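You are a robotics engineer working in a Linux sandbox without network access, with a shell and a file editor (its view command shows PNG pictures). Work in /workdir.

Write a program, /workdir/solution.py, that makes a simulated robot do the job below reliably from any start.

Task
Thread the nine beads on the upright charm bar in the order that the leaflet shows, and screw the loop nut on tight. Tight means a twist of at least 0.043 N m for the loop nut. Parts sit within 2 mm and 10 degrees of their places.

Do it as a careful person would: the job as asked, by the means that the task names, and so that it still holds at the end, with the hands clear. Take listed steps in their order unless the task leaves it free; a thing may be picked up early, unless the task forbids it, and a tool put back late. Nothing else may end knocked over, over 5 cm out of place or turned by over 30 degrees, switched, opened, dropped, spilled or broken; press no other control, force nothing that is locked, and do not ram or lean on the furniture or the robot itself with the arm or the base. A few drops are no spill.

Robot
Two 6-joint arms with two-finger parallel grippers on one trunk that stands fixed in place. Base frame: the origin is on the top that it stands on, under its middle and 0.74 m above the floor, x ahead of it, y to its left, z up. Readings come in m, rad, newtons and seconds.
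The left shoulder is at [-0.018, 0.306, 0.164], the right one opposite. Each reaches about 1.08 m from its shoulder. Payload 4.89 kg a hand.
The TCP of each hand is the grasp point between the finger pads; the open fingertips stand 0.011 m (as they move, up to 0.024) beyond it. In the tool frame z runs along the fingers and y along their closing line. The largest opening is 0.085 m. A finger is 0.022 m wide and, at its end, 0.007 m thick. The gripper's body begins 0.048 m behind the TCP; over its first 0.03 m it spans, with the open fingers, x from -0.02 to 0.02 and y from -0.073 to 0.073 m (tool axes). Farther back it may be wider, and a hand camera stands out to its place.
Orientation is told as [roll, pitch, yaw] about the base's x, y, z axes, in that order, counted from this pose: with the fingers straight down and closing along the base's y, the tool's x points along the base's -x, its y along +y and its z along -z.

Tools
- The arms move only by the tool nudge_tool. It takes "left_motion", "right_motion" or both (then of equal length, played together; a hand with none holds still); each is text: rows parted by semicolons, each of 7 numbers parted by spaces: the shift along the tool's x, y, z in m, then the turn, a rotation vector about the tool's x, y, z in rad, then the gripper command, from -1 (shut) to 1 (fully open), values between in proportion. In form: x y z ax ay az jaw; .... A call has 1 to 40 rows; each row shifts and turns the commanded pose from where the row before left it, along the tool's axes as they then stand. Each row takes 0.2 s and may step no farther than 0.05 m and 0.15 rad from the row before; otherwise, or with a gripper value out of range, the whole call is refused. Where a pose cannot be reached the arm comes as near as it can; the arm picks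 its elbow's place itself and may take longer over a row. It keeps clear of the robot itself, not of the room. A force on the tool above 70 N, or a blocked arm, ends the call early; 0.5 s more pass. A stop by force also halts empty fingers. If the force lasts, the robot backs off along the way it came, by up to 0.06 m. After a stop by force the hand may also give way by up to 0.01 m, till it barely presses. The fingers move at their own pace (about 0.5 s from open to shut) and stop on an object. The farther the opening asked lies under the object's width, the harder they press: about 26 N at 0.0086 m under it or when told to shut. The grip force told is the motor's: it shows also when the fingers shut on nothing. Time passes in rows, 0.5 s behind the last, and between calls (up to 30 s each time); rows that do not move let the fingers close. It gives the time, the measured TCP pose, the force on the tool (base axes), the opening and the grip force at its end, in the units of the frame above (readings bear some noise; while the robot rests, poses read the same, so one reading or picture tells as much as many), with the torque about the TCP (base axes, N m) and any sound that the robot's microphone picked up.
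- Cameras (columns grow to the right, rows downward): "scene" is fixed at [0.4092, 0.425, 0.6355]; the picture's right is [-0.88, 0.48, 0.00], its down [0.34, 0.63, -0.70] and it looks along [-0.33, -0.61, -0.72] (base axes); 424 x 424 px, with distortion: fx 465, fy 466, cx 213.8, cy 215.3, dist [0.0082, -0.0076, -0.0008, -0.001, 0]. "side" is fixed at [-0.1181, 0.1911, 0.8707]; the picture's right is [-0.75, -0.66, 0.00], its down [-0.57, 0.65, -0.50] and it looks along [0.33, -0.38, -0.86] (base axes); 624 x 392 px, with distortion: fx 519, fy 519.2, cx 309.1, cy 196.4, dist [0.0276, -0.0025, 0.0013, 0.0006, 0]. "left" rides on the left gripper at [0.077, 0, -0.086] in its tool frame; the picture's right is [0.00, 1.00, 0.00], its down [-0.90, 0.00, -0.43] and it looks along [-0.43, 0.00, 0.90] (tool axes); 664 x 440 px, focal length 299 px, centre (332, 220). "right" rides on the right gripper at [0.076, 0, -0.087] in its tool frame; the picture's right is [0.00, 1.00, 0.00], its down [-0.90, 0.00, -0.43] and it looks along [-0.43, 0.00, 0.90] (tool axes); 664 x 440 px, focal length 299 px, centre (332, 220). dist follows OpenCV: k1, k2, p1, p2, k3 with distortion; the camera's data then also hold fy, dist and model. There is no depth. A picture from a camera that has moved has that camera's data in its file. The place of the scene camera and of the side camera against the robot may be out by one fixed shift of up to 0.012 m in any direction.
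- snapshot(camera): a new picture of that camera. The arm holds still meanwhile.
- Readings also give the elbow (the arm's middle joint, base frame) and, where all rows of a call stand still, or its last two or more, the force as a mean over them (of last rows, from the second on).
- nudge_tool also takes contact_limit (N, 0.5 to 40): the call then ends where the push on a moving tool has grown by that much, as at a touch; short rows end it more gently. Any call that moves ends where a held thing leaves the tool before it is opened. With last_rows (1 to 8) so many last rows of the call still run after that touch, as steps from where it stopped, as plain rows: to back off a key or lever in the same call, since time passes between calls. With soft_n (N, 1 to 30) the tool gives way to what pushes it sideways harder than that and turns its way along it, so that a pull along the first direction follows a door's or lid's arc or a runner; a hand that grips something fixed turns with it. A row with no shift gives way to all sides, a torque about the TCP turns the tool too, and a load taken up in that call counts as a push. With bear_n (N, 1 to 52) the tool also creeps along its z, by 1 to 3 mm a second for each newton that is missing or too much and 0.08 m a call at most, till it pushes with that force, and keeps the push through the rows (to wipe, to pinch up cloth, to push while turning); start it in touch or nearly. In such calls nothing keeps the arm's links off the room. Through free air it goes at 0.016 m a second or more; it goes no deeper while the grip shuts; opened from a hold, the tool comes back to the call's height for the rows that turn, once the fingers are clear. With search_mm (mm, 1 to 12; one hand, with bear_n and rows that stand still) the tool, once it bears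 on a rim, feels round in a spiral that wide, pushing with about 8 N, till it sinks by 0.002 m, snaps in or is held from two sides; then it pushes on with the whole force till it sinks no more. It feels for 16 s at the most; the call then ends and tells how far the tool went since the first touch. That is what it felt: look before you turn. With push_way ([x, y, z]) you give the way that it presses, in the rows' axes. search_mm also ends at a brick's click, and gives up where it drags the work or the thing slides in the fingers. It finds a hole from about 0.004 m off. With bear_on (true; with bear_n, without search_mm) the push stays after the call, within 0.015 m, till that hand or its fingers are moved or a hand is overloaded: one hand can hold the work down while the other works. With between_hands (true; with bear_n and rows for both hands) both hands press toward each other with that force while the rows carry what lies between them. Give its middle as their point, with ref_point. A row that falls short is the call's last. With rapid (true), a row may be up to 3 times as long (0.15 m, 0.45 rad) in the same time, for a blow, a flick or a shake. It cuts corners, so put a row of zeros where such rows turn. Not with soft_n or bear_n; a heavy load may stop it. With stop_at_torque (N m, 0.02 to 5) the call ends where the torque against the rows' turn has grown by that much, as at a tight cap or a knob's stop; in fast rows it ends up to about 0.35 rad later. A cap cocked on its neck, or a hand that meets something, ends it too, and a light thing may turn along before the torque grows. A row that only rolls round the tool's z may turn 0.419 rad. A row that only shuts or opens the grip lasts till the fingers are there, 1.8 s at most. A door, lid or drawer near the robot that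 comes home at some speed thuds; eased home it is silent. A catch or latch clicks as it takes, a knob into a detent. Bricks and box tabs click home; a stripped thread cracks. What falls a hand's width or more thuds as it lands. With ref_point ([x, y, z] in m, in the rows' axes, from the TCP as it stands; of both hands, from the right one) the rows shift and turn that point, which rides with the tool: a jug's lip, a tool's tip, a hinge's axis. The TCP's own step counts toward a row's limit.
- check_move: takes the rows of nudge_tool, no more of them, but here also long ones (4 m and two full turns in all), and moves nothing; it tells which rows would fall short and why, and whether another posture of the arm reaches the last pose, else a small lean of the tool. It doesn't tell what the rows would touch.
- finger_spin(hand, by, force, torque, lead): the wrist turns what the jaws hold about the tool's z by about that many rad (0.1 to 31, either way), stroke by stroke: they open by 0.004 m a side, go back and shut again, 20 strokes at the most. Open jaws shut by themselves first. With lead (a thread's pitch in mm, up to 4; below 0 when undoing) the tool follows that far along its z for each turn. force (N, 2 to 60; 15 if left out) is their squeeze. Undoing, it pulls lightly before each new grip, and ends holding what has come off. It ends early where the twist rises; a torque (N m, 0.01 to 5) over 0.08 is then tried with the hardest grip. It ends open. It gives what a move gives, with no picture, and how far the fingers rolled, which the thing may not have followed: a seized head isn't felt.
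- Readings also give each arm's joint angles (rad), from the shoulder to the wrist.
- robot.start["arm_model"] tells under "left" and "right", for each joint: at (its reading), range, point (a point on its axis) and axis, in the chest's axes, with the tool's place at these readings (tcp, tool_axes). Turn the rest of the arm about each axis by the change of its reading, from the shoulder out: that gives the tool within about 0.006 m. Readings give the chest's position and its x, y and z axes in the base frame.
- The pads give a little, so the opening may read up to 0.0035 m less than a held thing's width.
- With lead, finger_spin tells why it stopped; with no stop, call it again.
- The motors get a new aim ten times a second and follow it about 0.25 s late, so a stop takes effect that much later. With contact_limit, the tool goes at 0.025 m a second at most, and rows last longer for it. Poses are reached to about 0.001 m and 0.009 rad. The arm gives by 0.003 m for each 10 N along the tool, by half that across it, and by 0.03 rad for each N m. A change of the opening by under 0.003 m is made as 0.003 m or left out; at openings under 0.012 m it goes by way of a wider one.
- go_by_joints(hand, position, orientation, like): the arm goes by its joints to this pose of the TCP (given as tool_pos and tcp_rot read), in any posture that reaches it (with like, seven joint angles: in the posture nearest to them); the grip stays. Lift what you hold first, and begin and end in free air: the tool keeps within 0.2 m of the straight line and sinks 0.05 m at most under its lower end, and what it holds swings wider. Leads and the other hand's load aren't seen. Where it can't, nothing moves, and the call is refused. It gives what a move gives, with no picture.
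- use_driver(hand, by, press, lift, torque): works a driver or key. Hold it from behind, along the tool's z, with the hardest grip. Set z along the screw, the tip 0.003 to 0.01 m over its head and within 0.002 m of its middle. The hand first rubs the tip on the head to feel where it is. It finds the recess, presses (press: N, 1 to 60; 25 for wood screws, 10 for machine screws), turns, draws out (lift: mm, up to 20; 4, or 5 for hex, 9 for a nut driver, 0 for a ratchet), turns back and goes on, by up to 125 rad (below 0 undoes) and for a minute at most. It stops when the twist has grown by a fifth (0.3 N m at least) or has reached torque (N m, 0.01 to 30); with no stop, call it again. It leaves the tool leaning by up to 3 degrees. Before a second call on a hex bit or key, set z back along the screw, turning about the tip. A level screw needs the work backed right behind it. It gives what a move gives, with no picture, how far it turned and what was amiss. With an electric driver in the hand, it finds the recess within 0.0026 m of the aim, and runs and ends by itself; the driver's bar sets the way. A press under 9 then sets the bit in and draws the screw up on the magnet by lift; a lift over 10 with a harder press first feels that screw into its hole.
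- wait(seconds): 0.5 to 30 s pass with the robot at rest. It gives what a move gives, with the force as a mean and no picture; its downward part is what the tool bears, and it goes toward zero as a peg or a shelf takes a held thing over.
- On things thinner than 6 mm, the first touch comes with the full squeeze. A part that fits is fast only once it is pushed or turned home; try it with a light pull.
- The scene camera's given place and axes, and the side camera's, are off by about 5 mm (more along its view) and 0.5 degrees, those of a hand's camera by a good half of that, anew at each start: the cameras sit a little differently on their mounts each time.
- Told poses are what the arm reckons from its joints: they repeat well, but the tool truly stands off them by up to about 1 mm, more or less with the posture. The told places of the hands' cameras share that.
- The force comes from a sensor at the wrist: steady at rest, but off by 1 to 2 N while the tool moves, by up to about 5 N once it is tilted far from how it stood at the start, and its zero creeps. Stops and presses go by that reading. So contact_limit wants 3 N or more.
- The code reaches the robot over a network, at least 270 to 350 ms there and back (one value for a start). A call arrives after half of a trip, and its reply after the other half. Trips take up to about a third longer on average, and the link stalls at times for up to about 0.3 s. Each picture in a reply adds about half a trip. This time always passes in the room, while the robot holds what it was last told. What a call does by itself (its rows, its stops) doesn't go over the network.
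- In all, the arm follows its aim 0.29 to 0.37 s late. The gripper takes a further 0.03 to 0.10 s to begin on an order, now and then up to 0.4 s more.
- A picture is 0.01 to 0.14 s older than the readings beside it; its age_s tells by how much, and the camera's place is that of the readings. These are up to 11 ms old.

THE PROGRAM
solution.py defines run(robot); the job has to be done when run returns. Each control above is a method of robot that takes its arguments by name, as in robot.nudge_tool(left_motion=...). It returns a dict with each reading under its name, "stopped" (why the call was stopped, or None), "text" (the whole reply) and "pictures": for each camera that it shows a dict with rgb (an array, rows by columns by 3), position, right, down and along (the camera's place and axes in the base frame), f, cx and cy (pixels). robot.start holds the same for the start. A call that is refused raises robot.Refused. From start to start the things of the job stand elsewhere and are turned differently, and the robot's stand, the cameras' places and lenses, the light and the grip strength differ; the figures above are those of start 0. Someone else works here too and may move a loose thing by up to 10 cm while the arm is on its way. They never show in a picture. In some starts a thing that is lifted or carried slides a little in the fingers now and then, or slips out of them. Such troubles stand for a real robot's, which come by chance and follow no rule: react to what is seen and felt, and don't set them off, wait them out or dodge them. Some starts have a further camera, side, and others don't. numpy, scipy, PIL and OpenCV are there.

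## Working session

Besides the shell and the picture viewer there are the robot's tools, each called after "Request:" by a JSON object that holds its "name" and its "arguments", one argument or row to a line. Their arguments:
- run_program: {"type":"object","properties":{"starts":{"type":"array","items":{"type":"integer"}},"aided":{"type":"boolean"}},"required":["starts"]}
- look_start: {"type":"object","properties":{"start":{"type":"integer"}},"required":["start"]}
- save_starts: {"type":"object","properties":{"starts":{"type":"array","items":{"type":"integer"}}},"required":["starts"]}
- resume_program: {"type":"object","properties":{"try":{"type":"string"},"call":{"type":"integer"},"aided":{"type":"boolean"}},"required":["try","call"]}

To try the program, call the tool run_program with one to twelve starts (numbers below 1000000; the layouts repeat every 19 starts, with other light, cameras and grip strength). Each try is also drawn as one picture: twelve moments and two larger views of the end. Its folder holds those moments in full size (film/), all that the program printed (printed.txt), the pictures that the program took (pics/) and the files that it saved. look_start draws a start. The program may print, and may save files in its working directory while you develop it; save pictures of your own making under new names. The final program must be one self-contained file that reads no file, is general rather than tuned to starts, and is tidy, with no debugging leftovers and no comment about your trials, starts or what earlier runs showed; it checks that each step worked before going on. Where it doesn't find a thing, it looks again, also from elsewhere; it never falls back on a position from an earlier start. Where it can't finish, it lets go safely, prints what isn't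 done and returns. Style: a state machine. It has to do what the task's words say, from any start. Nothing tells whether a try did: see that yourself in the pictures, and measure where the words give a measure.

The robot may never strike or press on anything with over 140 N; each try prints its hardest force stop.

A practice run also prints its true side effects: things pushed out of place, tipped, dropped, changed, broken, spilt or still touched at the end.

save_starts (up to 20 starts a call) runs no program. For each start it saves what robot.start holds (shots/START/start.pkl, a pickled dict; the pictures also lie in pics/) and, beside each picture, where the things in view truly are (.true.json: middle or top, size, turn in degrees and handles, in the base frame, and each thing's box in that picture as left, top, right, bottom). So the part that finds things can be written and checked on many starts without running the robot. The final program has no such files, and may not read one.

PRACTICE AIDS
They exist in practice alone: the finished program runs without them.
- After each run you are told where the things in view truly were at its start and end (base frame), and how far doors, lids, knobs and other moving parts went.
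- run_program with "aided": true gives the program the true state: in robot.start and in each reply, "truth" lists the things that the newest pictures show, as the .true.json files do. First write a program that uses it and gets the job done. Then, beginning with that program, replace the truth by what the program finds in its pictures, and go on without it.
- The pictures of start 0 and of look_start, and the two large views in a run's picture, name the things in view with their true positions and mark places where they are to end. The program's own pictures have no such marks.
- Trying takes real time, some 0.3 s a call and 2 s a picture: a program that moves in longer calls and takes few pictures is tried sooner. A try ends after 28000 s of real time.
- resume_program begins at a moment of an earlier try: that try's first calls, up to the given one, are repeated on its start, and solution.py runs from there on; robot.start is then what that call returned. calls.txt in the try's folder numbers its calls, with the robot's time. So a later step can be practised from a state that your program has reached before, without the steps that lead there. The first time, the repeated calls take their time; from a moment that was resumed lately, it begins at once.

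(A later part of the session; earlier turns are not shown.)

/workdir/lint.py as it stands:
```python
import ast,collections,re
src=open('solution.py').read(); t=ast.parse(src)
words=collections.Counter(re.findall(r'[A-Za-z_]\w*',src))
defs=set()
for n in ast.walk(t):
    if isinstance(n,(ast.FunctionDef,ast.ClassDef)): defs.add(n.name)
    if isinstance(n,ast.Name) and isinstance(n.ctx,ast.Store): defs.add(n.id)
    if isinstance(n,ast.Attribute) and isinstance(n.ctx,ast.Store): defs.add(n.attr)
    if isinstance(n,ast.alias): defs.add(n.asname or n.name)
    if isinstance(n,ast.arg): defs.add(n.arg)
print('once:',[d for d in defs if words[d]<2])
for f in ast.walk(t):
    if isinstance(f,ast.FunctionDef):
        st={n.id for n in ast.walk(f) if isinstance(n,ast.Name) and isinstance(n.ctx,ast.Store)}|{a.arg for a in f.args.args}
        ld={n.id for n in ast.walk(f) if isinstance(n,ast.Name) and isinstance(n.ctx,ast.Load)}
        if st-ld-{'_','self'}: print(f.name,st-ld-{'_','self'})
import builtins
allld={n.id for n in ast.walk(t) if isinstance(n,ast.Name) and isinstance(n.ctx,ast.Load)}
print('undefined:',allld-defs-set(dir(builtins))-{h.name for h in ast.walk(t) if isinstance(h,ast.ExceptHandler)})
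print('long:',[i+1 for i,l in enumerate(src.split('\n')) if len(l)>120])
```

Request:
{"name": "run_program", "arguments": {
  "starts": [610,611,612,613,614,615,616,617,618,619]
}}

```text
start 610: the program ran to its end; ended at 610 s after 262 calls; force stops 0; side effects: none; picture: runs/029_start610/film.png
truly, at the start (base frame, m): ribbed bead middle [0.311, 0.03, 0.008], turned -93.0 degrees; barrel bead middle [0.174, -0.314, 0.011], turned -80.0 degrees; ring bead middle [0.358, -0.021, 0.008], turned -93.0 degrees; barrel bead middle [0.215, -0.259, 0.01], turned -80.0 degrees; drum bead middle [0.261, 0.033, 0.012], turned -93.0 degrees; barrel bead middle [0.258, -0.015, 0.01], turned -93.0 degrees; ring bead middle [0.223, -0.306, 0.008], turned -80.0 degrees; barrel bead middle [0.265, -0.25, 0.011], turned -80.0 degrees; ribbed bead middle [0.273, -0.298, 0.008], turned -80.0 degrees; loop nut middle [0.166, -0.267, 0.017], turned -55.0 degrees; charm leaflet middle [0.555, -0.191, 0.133], turned -80.0 degrees; spare bead middle [0.361, 0.027, 0.011], turned -93.0 degrees; square stone middle [0.375, 0.135, 0.01], turned -117.0 degrees; charm bar middle [0.31, -0.142, 0.094], turned -90.0 degrees; spare bead middle [0.308, -0.018, 0.01], turned -93.0 degrees; spare stone middle [0.378, 0.186, 0.01], turned -70.0 degrees
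truly, at the end (base frame, m): ribbed bead middle [0.31, -0.141, 0.075], turned -96.0 degrees; barrel bead middle [0.311, -0.142, 0.154], turned 25.0 degrees; ring bead middle [0.31, -0.141, 0.096], turned -93.0 degrees; barrel bead middle [0.31, -0.141, 0.106], turned -96.0 degrees; drum bead middle [0.311, -0.141, 0.12], turned -93.0 degrees; barrel bead middle [0.311, -0.141, 0.133], turned -93.0 degrees; ring bead middle [0.311, -0.142, 0.143], turned -79.0 degrees; barrel bead middle [0.31, -0.141, 0.085], turned -8.0 degrees; ribbed bead middle [0.311, -0.142, 0.164], turned -81.0 degrees; loop nut middle [0.31, -0.142, 0.183], turned -91.0 degrees; charm bar middle [0.31, -0.141, 0.094], turned -89.0 degrees; spare bead middle [0.308, -0.018, 0.01], turned -93.0 degrees; charm leaflet middle [0.555, -0.191, 0.133], turned -80.0 degrees; bead tray middle [0.31, 0.006, 0.005], turned -93.0 degrees; spare bead middle [0.361, 0.027, 0.011], turned -93.0 degrees; bead tray middle [0.219, -0.282, 0.005], turned -80.0 degrees
The leaflet shows: silver, black, gold, teal, red, teal, gold, black, silver
The silver bead is on the bar.
The black bead is on the bar.
The gold bead is on the bar.
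The teal bead is on the bar.
The red bead is on the bar.
The teal bead is on the bar.
The gold bead is on the bar.
The black bead is on the bar.
Setback: that is ivory, not silver.
Setback: that is nut, not silver.
The silver bead is on the bar.
The nut is tight.
Done.

start 611: the program ran to its end; ended at 581 s after 247 calls; force stops 0; side effects: none; picture: runs/029_start611/film.png
truly, at the start (base frame, m): ribbed bead middle [0.243, 0.131, 0.008], turned -82.0 degrees; barrel bead middle [0.195, -0.218, 0.011], turned -78.0 degrees; ring bead middle [0.299, 0.09, 0.008], turned -82.0 degrees; barrel bead middle [0.234, -0.161, 0.01], turned -78.0 degrees; drum bead middle [0.194, 0.124, 0.012], turned -82.0 degrees; barrel bead middle [0.2, 0.076, 0.01], turned -82.0 degrees; ring bead middle [0.244, -0.208, 0.008], turned -78.0 degrees; barrel bead middle [0.283, -0.151, 0.011], turned -78.0 degrees; ribbed bead middle [0.293, -0.198, 0.008], turned -78.0 degrees; loop nut middle [0.185, -0.171, 0.017], turned -53.0 degrees; charm leaflet middle [0.524, -0.172, 0.133], turned -84.0 degrees; collar leaflet middle [0.509, 0.445, 0.133], turned -90.0 degrees; square stone middle [0.325, 0.235, 0.01], turned -117.0 degrees; spare stone middle [0.328, 0.286, 0.01], turned -70.0 degrees; spare bead middle [0.293, 0.137, 0.011], turned -82.0 degrees; drop stone middle [0.276, 0.236, 0.01], turned -66.0 degrees
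truly, at the end (base frame, m): ribbed bead middle [0.259, -0.042, 0.075], turned -143.0 degrees; barrel bead middle [0.26, -0.043, 0.154], turned -77.0 degrees; ring bead middle [0.26, -0.043, 0.143], turned -81.0 degrees; barrel bead middle [0.26, -0.042, 0.106], turned -77.0 degrees; drum bead middle [0.26, -0.042, 0.119], turned -7.0 degrees; barrel bead middle [0.26, -0.043, 0.133], turned -66.0 degrees; ring bead middle [0.26, -0.042, 0.096], turned -94.0 degrees; barrel bead middle [0.26, -0.042, 0.085], turned -29.0 degrees; ribbed bead middle [0.26, -0.043, 0.164], turned -62.0 degrees; loop nut middle [0.26, -0.043, 0.183], turned -90.0 degrees; charm bar middle [0.26, -0.042, 0.094], turned -89.0 degrees; spare bead middle [0.25, 0.083, 0.01], turned -82.0 degrees; bead tray middle [0.239, -0.184, 0.005], turned -78.0 degrees; bead tray middle [0.246, 0.107, 0.005], turned -82.0 degrees; spare bead middle [0.293, 0.137, 0.011], turned -82.0 degrees; charm leaflet middle [0.524, -0.172, 0.133], turned -84.0 degrees
The leaflet shows: silver, black, gold, teal, red, teal, gold, black, silver
Setback: that is ivory, not silver.
The silver bead is on the bar.
The black bead is on the bar.
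The gold bead is on the bar.
The teal bead is on the bar.
The red bead is on the bar.
The teal bead is on the bar.
The gold bead is on the bar.
The black bead is on the bar.
The silver bead is on the bar.
The nut is tight.
Done.

start 612: the program ran to its end; ended at 608 s after 250 calls; force stops 0; side effects: none; picture: runs/029_start612/film.png
truly, at the start (base frame, m): ribbed bead middle [0.223, 0.077, 0.008], turned -94.0 degrees; barrel bead middle [0.219, -0.253, 0.011], turned -83.0 degrees; ring bead middle [0.269, 0.025, 0.008], turned -94.0 degrees; barrel bead middle [0.263, -0.199, 0.01], turned -83.0 degrees; drum bead middle [0.173, 0.08, 0.012], turned -94.0 degrees; barrel bead middle [0.17, 0.033, 0.01], turned -94.0 degrees; ring bead middle [0.269, -0.247, 0.008], turned -83.0 degrees; barrel bead middle [0.313, -0.193, 0.011], turned -83.0 degrees; ribbed bead middle [0.318, -0.241, 0.008], turned -83.0 degrees; loop nut middle [0.213, -0.205, 0.017], turned -58.0 degrees; charm leaflet middle [0.529, -0.152, 0.133], turned -103.0 degrees; charm bar middle [0.26, -0.092, 0.094], turned -90.0 degrees; spare bead middle [0.273, 0.073, 0.011], turned -94.0 degrees; square stone middle [0.325, 0.185, 0.01], turned -117.0 degrees; spare stone middle [0.328, 0.236, 0.01], turned -70.0 degrees
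truly, at the end (base frame, m): ribbed bead middle [0.26, -0.092, 0.075], turned -94.0 degrees; barrel bead middle [0.26, -0.093, 0.154], turned -82.0 degrees; ring bead middle [0.26, -0.093, 0.143], turned -96.0 degrees; barrel bead middle [0.26, -0.092, 0.106], turned -78.0 degrees; drum bead middle [0.26, -0.093, 0.119], turned -18.0 degrees; barrel bead middle [0.26, -0.093, 0.133], turned -93.0 degrees; ring bead middle [0.26, -0.092, 0.096], turned -78.0 degrees; barrel bead middle [0.26, -0.092, 0.085], turned -149.0 degrees; ribbed bead middle [0.26, -0.093, 0.164], turned -54.0 degrees; loop nut middle [0.26, -0.093, 0.183], turned -89.0 degrees; charm bar middle [0.26, -0.092, 0.094], turned -89.0 degrees; spare bead middle [0.22, 0.029, 0.01], turned -94.0 degrees; bead tray middle [0.266, -0.223, 0.005], turned -83.0 degrees; bead tray middle [0.222, 0.053, 0.005], turned -94.0 degrees; spare bead middle [0.273, 0.073, 0.011], turned -94.0 degrees; charm leaflet middle [0.529, -0.152, 0.133], turned -103.0 degrees
The leaflet shows: silver, black, gold, teal, red, teal, gold, black, silver
Setback: that is ivory, not silver.
The silver bead is on the bar.
The black bead is on the bar.
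The gold bead is on the bar.
The teal bead is on the bar.
The red bead is on the bar.
The teal bead is on the bar.
The gold bead is on the bar.
The black bead is on the bar.
Setback: that is nut, not silver.
The silver bead is on the bar.
The nut is tight.
Done.

start 613: the program ran to its end; ended at 582 s after 250 calls; force stops 0; side effects: none; picture: runs/029_start613/film.png
truly, at the start (base frame, m): ribbed bead middle [0.25, 0.117, 0.008], turned -97.0 degrees; barrel bead middle [0.237, -0.242, 0.011], turned -82.0 degrees; ring bead middle [0.294, 0.064, 0.008], turned -97.0 degrees; barrel bead middle [0.279, -0.187, 0.01], turned -82.0 degrees; drum bead middle [0.2, 0.123, 0.012], turned -97.0 degrees; barrel bead middle [0.195, 0.075, 0.01], turned -97.0 degrees; ring bead middle [0.286, -0.234, 0.008], turned -82.0 degrees; barrel bead middle [0.329, -0.18, 0.011], turned -82.0 degrees; ribbed bead middle [0.336, -0.227, 0.008], turned -82.0 degrees; loop nut middle [0.23, -0.194, 0.017], turned -57.0 degrees; collar leaflet middle [0.509, 0.445, 0.133], turned -90.0 degrees; charm leaflet middle [0.508, -0.018, 0.133], turned -95.0 degrees; bead tray middle [0.283, -0.211, 0.005], turned -82.0 degrees; charm bar middle [0.26, -0.042, 0.094], turned -90.0 degrees; square stone middle [0.325, 0.235, 0.01], turned -117.0 degrees; spare stone middle [0.328, 0.286, 0.01], turned -70.0 degrees
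truly, at the end (base frame, m): ribbed bead middle [0.26, -0.041, 0.075], turned -103.0 degrees; barrel bead middle [0.26, -0.041, 0.154], turned -5.0 degrees; ring bead middle [0.26, -0.041, 0.143], turned -110.0 degrees; barrel bead middle [0.26, -0.041, 0.106], turned -78.0 degrees; drum bead middle [0.26, -0.041, 0.12], turned -20.0 degrees; barrel bead middle [0.26, -0.041, 0.133], turned -110.0 degrees; ring bead middle [0.26, -0.041, 0.096], turned -79.0 degrees; barrel bead middle [0.26, -0.041, 0.085], turned -32.0 degrees; ribbed bead middle [0.26, -0.041, 0.164], turned -53.0 degrees; loop nut middle [0.26, -0.042, 0.183], turned -89.0 degrees; charm bar middle [0.26, -0.041, 0.094], turned -89.0 degrees; spare bead middle [0.245, 0.069, 0.01], turned -97.0 degrees; charm leaflet middle [0.508, -0.018, 0.133], turned -95.0 degrees; bead tray middle [0.247, 0.093, 0.005], turned -97.0 degrees; spare bead middle [0.3, 0.111, 0.011], turned -97.0 degrees; bead tray middle [0.283, -0.211, 0.005], turned -82.0 degrees
The leaflet shows: silver, black, gold, teal, red, teal, gold, black, silver
Setback: that is ivory, not silver.
Setback: that is nut, not silver.
The silver bead is on the bar.
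The black bead is on the bar.
The gold bead is on the bar.
The teal bead is on the bar.
The red bead is on the bar.
The teal bead is on the bar.
The gold bead is on the bar.
The black bead is on the bar.
The silver bead is on the bar.
The nut is tight.
Done.

start 614: the program ran to its end; ended at 558 s after 256 calls; force stops 0; side effects: none; picture: runs/029_start614/film.png
truly, at the start (base frame, m): ribbed bead middle [0.166, 0.114, 0.008], turned -78.0 degrees; barrel bead middle [0.203, -0.219, 0.011], turned -108.0 degrees; ring bead middle [0.224, 0.077, 0.008], turned -78.0 degrees; barrel bead middle [0.265, -0.188, 0.01], turned -108.0 degrees; drum bead middle [0.117, 0.104, 0.012], turned -78.0 degrees; barrel bead middle [0.126, 0.057, 0.01], turned -78.0 degrees; ring bead middle [0.25, -0.234, 0.008], turned -108.0 degrees; barrel bead middle [0.313, -0.203, 0.011], turned -108.0 degrees; ribbed bead middle [0.298, -0.249, 0.008], turned -108.0 degrees; loop nut middle [0.217, -0.173, 0.017], turned -83.0 degrees; charm leaflet middle [0.537, -0.017, 0.133], turned -83.0 degrees; collar leaflet middle [0.509, 0.445, 0.133], turned -90.0 degrees; drop stone middle [0.276, 0.236, 0.01], turned -66.0 degrees; charm bar middle [0.26, -0.042, 0.094], turned -90.0 degrees; stone tray middle [0.275, 0.26, 0.005], turned -90.0 degrees
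truly, at the end (base frame, m): ribbed bead middle [0.26, -0.04, 0.075], turned -71.0 degrees; barrel bead middle [0.259, -0.04, 0.154], turned -106.0 degrees; ring bead middle [0.259, -0.04, 0.143], turned -76.0 degrees; barrel bead middle [0.26, -0.04, 0.106], turned -100.0 degrees; drum bead middle [0.26, -0.04, 0.12], turned -52.0 degrees; barrel bead middle [0.259, -0.04, 0.133], turned -76.0 degrees; ring bead middle [0.259, -0.04, 0.096], turned -93.0 degrees; barrel bead middle [0.26, -0.04, 0.085], turned -123.0 degrees; ribbed bead middle [0.259, -0.04, 0.164], turned -106.0 degrees; loop nut middle [0.259, -0.04, 0.183], turned -94.0 degrees; charm bar middle [0.26, -0.04, 0.094], turned -89.0 degrees; spare bead middle [0.175, 0.067, 0.01], turned -78.0 degrees; spare bead middle [0.215, 0.124, 0.011], turned -78.0 degrees; bead tray middle [0.171, 0.091, 0.005], turned -78.0 degrees; bead tray middle [0.258, -0.211, 0.005], turned -108.0 degrees; charm leaflet middle [0.537, -0.017, 0.133], turned -83.0 degrees
The leaflet shows: silver, black, gold, teal, red, teal, gold, black, silver
Setback: that is ivory, not silver.
Setback: that is nut, not silver.
The silver bead is on the bar.
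The black bead is on the bar.
The gold bead is on the bar.
The teal bead is on the bar.
The red bead is on the bar.
The teal bead is on the bar.
The gold bead is on the bar.
The black bead is on the bar.
The silver bead is on the bar.
The nut is tight.
Done.

start 615: the program ran to its end; ended at 606 s after 252 calls; force stops 0; side effects: none; picture: runs/029_start615/film.png
truly, at the start (base frame, m): ribbed bead middle [0.305, 0.118, 0.008], turned -79.0 degrees; barrel bead middle [0.248, -0.207, 0.011], turned -79.0 degrees; ring bead middle [0.363, 0.08, 0.008], turned -79.0 degrees; barrel bead middle [0.288, -0.15, 0.01], turned -79.0 degrees; drum bead middle [0.255, 0.109, 0.012], turned -79.0 degrees; barrel bead middle [0.264, 0.062, 0.01], turned -79.0 degrees; ring bead middle [0.297, -0.197, 0.008], turned -79.0 degrees; barrel bead middle [0.337, -0.141, 0.011], turned -79.0 degrees; ribbed bead middle [0.347, -0.188, 0.008], turned -79.0 degrees; loop nut middle [0.239, -0.16, 0.017], turned -54.0 degrees; charm leaflet middle [0.545, -0.111, 0.133], turned -93.0 degrees; spare bead middle [0.354, 0.128, 0.011], turned -79.0 degrees; collar leaflet middle [0.509, 0.445, 0.133], turned -90.0 degrees; square stone middle [0.325, 0.235, 0.01], turned -117.0 degrees; spare bead middle [0.313, 0.071, 0.01], turned -79.0 degrees; bead tray middle [0.309, 0.095, 0.005], turned -79.0 degrees
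truly, at the end (base frame, m): ribbed bead middle [0.26, -0.041, 0.075], turned -78.0 degrees; barrel bead middle [0.26, -0.042, 0.154], turned -93.0 degrees; ring bead middle [0.26, -0.042, 0.143], turned -78.0 degrees; barrel bead middle [0.26, -0.042, 0.133], turned -62.0 degrees; drum bead middle [0.26, -0.042, 0.119], turned -124.0 degrees; barrel bead middle [0.26, -0.042, 0.106], turned -34.0 degrees; ring bead middle [0.26, -0.042, 0.096], turned -79.0 degrees; barrel bead middle [0.259, -0.041, 0.085], turned -59.0 degrees; ribbed bead middle [0.26, -0.042, 0.164], turned -76.0 degrees; loop nut middle [0.26, -0.042, 0.183], turned -87.0 degrees; charm bar middle [0.26, -0.041, 0.094], turned -90.0 degrees; spare bead middle [0.313, 0.071, 0.01], turned -79.0 degrees; bead tray middle [0.293, -0.174, 0.005], turned -79.0 degrees; bead tray middle [0.309, 0.095, 0.005], turned -79.0 degrees; spare bead middle [0.354, 0.128, 0.011], turned -79.0 degrees; charm leaflet middle [0.545, -0.111, 0.133], turned -93.0 degrees
The leaflet shows: silver, black, gold, teal, red, teal, gold, black, silver
Setback: that is ivory, not silver.
The silver bead is on the bar.
The black bead is on the bar.
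The gold bead is on the bar.
The teal bead is on the bar.
The red bead is on the bar.
The teal bead is on the bar.
The gold bead is on the bar.
The black bead is on the bar.
Setback: that is nut, not silver.
The silver bead is on the bar.
The nut is tight.
Done.

start 616: the program ran to its end; ended at 594 s after 253 calls; force stops 0; side effects: none; picture: runs/029_start616/film.png
truly, at the start (base frame, m): ribbed bead middle [0.279, 0.067, 0.008], turned -71.0 degrees; barrel bead middle [0.168, -0.262, 0.011], turned -81.0 degrees; ring bead middle [0.342, 0.038, 0.008], turned -71.0 degrees; barrel bead middle [0.209, -0.206, 0.01], turned -81.0 degrees; drum bead middle [0.232, 0.05, 0.012], turned -71.0 degrees; barrel bead middle [0.247, 0.005, 0.01], turned -71.0 degrees; ring bead middle [0.217, -0.254, 0.008], turned -81.0 degrees; barrel bead middle [0.259, -0.198, 0.011], turned -81.0 degrees; ribbed bead middle [0.266, -0.246, 0.008], turned -81.0 degrees; loop nut middle [0.16, -0.214, 0.017], turned -56.0 degrees; charm leaflet middle [0.566, -0.065, 0.133], turned -84.0 degrees; square stone middle [0.375, 0.185, 0.01], turned -117.0 degrees; spare bead middle [0.326, 0.083, 0.011], turned -71.0 degrees; charm bar middle [0.31, -0.092, 0.094], turned -90.0 degrees; spare stone middle [0.378, 0.236, 0.01], turned -70.0 degrees; drop stone middle [0.326, 0.186, 0.01], turned -66.0 degrees
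truly, at the end (base frame, m): ribbed bead middle [0.311, -0.091, 0.075], turned -79.0 degrees; barrel bead middle [0.31, -0.093, 0.154], turned -79.0 degrees; ring bead middle [0.31, -0.093, 0.143], turned -70.0 degrees; barrel bead middle [0.31, -0.092, 0.106], turned -98.0 degrees; drum bead middle [0.31, -0.092, 0.119], turned -55.0 degrees; barrel bead middle [0.31, -0.093, 0.133], turned -70.0 degrees; ring bead middle [0.31, -0.092, 0.096], turned -144.0 degrees; barrel bead middle [0.31, -0.092, 0.085], turned -16.0 degrees; ribbed bead middle [0.31, -0.093, 0.164], turned -77.0 degrees; loop nut middle [0.31, -0.093, 0.183], turned -89.0 degrees; charm bar middle [0.31, -0.092, 0.094], turned -89.0 degrees; spare bead middle [0.295, 0.021, 0.01], turned -71.0 degrees; bead tray middle [0.287, 0.044, 0.005], turned -71.0 degrees; charm leaflet middle [0.566, -0.065, 0.133], turned -84.0 degrees; spare bead middle [0.326, 0.083, 0.011], turned -71.0 degrees; bead tray middle [0.213, -0.23, 0.005], turned -81.0 degrees
The leaflet shows: silver, black, gold, teal, red, teal, gold, black, silver
The silver bead is on the bar.
The black bead is on the bar.
The gold bead is on the bar.
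The teal bead is on the bar.
The red bead is on the bar.
The teal bead is on the bar.
The gold bead is on the bar.
The black bead is on the bar.
Setback: that is ivory, not silver.
Setback: that is nut, not silver.
The silver bead is on the bar.
The nut is tight.
Done.

start 617: the program ran to its end; ended at 596 s after 250 calls; force stops 0; side effects: none; picture: runs/029_start617/film.png
truly, at the start (base frame, m): ribbed bead middle [0.27, 0.12, 0.008], turned -79.0 degrees; barrel bead middle [0.236, -0.22, 0.011], turned -99.0 degrees; ring bead middle [0.329, 0.082, 0.008], turned -79.0 degrees; barrel bead middle [0.293, -0.18, 0.01], turned -99.0 degrees; drum bead middle [0.221, 0.11, 0.012], turned -79.0 degrees; barrel bead middle [0.231, 0.063, 0.01], turned -79.0 degrees; ring bead middle [0.286, -0.227, 0.008], turned -99.0 degrees; barrel bead middle [0.342, -0.188, 0.011], turned -99.0 degrees; ribbed bead middle [0.335, -0.235, 0.008], turned -99.0 degrees; loop nut middle [0.244, -0.172, 0.017], turned -74.0 degrees; charm leaflet middle [0.553, -0.064, 0.133], turned -84.0 degrees; bead tray middle [0.289, -0.204, 0.005], turned -99.0 degrees; spare bead middle [0.319, 0.129, 0.011], turned -79.0 degrees; square stone middle [0.325, 0.235, 0.01], turned -117.0 degrees; charm bar middle [0.26, -0.042, 0.094], turned -90.0 degrees; collar leaflet middle [0.509, 0.445, 0.133], turned -90.0 degrees
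truly, at the end (base frame, m): ribbed bead middle [0.259, -0.041, 0.075], turned -77.0 degrees; barrel bead middle [0.26, -0.042, 0.154], turned -97.0 degrees; ring bead middle [0.26, -0.041, 0.143], turned -76.0 degrees; barrel bead middle [0.26, -0.041, 0.106], turned -103.0 degrees; drum bead middle [0.26, -0.042, 0.119], turned -48.0 degrees; barrel bead middle [0.26, -0.041, 0.133], turned -62.0 degrees; ring bead middle [0.26, -0.042, 0.096], turned -80.0 degrees; barrel bead middle [0.26, -0.041, 0.085], turned -76.0 degrees; ribbed bead middle [0.26, -0.042, 0.164], turned -76.0 degrees; loop nut middle [0.26, -0.042, 0.183], turned -89.0 degrees; charm bar middle [0.26, -0.041, 0.094], turned -88.0 degrees; spare bead middle [0.28, 0.072, 0.01], turned -79.0 degrees; bead tray middle [0.275, 0.096, 0.005], turned -79.0 degrees; bead tray middle [0.289, -0.204, 0.005], turned -99.0 degrees; spare bead middle [0.319, 0.129, 0.011], turned -79.0 degrees; charm leaflet middle [0.553, -0.064, 0.133], turned -84.0 degrees
The leaflet shows: silver, black, gold, teal, red, teal, gold, black, silver
Setback: that is nut, not silver.
Setback: that is ivory, not silver.
The silver bead is on the bar.
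The black bead is on the bar.
The gold bead is on the bar.
The teal bead is on the bar.
The red bead is on the bar.
The teal bead is on the bar.
The gold bead is on the bar.
The black bead is on the bar.
The silver bead is on the bar.
The nut is tight.
Done.

start 618: the program ran to its end; ended at 596 s after 257 calls; force stops 0; side effects: none; picture: runs/029_start618/film.png
truly, at the start (base frame, m): ribbed bead middle [0.332, 0.075, 0.008], turned -82.0 degrees; barrel bead middle [0.224, -0.296, 0.011], turned -87.0 degrees; ring bead middle [0.388, 0.035, 0.008], turned -82.0 degrees; barrel bead middle [0.271, -0.245, 0.01], turned -87.0 degrees; drum bead middle [0.282, 0.068, 0.012], turned -82.0 degrees; barrel bead middle [0.289, 0.021, 0.01], turned -82.0 degrees; ring bead middle [0.274, -0.293, 0.008], turned -87.0 degrees; barrel bead middle [0.321, -0.242, 0.011], turned -87.0 degrees; ribbed bead middle [0.324, -0.29, 0.008], turned -87.0 degrees; loop nut middle [0.221, -0.248, 0.017], turned -62.0 degrees; charm leaflet middle [0.567, -0.135, 0.133], turned -85.0 degrees; spare bead middle [0.381, 0.083, 0.011], turned -82.0 degrees; square stone middle [0.375, 0.185, 0.01], turned -117.0 degrees; spare bead middle [0.338, 0.028, 0.01], turned -82.0 degrees; collar leaflet middle [0.559, 0.395, 0.133], turned -90.0 degrees; bead tray middle [0.335, 0.052, 0.005], turned -82.0 degrees
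truly, at the end (base frame, m): ribbed bead middle [0.31, -0.091, 0.075], turned -16.0 degrees; barrel bead middle [0.31, -0.092, 0.154], turned -161.0 degrees; ring bead middle [0.31, -0.092, 0.143], turned -80.0 degrees; barrel bead middle [0.31, -0.092, 0.133], turned -85.0 degrees; drum bead middle [0.31, -0.092, 0.119], turned -36.0 degrees; barrel bead middle [0.31, -0.092, 0.106], turned -77.0 degrees; ring bead middle [0.31, -0.091, 0.096], turned -146.0 degrees; barrel bead middle [0.31, -0.091, 0.085], turned -31.0 degrees; ribbed bead middle [0.31, -0.093, 0.164], turned -72.0 degrees; loop nut middle [0.31, -0.093, 0.183], turned -91.0 degrees; charm bar middle [0.31, -0.091, 0.094], turned -89.0 degrees; spare bead middle [0.338, 0.028, 0.01], turned -82.0 degrees; bead tray middle [0.335, 0.052, 0.005], turned -82.0 degrees; charm leaflet middle [0.567, -0.135, 0.133], turned -85.0 degrees; spare bead middle [0.381, 0.083, 0.011], turned -82.0 degrees; bead tray middle [0.272, -0.269, 0.005], turned -87.0 degrees
The leaflet shows: silver, black, gold, teal, red, teal, gold, black, silver
Setback: that is nut, not silver.
Setback: the fingers came down on something.
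Setback: the silver part isn't where it was seen.
The silver bead is on the bar.
The black bead is on the bar.
The gold bead is on the bar.
The teal bead is on the bar.
The red bead is on the bar.
The teal bead is on the bar.
The gold bead is on the bar.
The black bead is on the bar.
The silver bead is on the bar.
The nut is tight.
Done.

start 619: the program ran to its end; ended at 600 s after 254 calls; force stops 0; side effects: none; picture: runs/029_start619/film.png
truly, at the start (base frame, m): ribbed bead middle [0.287, 0.054, 0.008], turned -100.0 degrees; barrel bead middle [0.175, -0.258, 0.011], turned -112.0 degrees; ring bead middle [0.328, -0.003, 0.008], turned -100.0 degrees; barrel bead middle [0.24, -0.232, 0.01], turned -112.0 degrees; drum bead middle [0.238, 0.062, 0.012], turned -100.0 degrees; barrel bead middle [0.229, 0.015, 0.01], turned -100.0 degrees; ring bead middle [0.222, -0.276, 0.008], turned -112.0 degrees; barrel bead middle [0.286, -0.25, 0.011], turned -112.0 degrees; ribbed bead middle [0.268, -0.295, 0.008], turned -112.0 degrees; loop nut middle [0.193, -0.213, 0.017], turned -87.0 degrees; charm leaflet middle [0.533, -0.141, 0.133], turned -82.0 degrees; spare bead middle [0.336, 0.045, 0.011], turned -100.0 degrees; square stone middle [0.325, 0.185, 0.01], turned -117.0 degrees; spare bead middle [0.278, 0.006, 0.01], turned -100.0 degrees; bead tray middle [0.283, 0.03, 0.005], turned -100.0 degrees; charm bar middle [0.26, -0.092, 0.094], turned -90.0 degrees
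truly, at the end (base frame, m): ribbed bead middle [0.26, -0.091, 0.075], turned -105.0 degrees; barrel bead middle [0.26, -0.091, 0.154], turned -173.0 degrees; ring bead middle [0.26, -0.091, 0.096], turned -101.0 degrees; barrel bead middle [0.26, -0.091, 0.106], turned -105.0 degrees; drum bead middle [0.26, -0.091, 0.12], turned -71.0 degrees; barrel bead middle [0.26, -0.091, 0.133], turned -85.0 degrees; ring bead middle [0.26, -0.091, 0.143], turned -81.0 degrees; barrel bead middle [0.26, -0.091, 0.085], turned -77.0 degrees; ribbed bead middle [0.26, -0.091, 0.164], turned -82.0 degrees; loop nut middle [0.26, -0.091, 0.183], turned -90.0 degrees; charm bar middle [0.26, -0.091, 0.094], turned -90.0 degrees; spare bead middle [0.278, 0.006, 0.01], turned -100.0 degrees; bead tray middle [0.283, 0.03, 0.005], turned -100.0 degrees; spare bead middle [0.336, 0.045, 0.011], turned -100.0 degrees; bead tray middle [0.231, -0.254, 0.005], turned -112.0 degrees; charm leaflet middle [0.533, -0.141, 0.133], turned -82.0 degrees
The leaflet shows: silver, black, gold, teal, red, teal, gold, black, silver
Setback: that is ivory, not silver.
The silver bead is on the bar.
The black bead is on the bar.
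The gold bead is on the bar.
The teal bead is on the bar.
The red bead is on the bar.
The teal bead is on the bar.
The gold bead is on the bar.
The black bead is on the bar.
Setback: that is nut, not silver.
The silver bead is on the bar.
The nut is tight.
Done.
```

```bash
cd /workdir && cmp solution.py final_v6.py && echo same && wc -l solution.py && python3 lint.py; grep -n -i -E "truth|open\(|imwrite|pickle|np\.save|debug|start [0-9]" solution.py
```

```text
same
1131 solution.py
once: ['put_down', 'give_up', 'start_nut', 'survey', 'grasp', 'calibrate', 'approach', 'park', 'check_bead', '__matmul__', 'recover', 'thread_bead', 'find_bar', 'tighten', 'read_leaflet', 'withdraw']
undefined: set()
long: []
```

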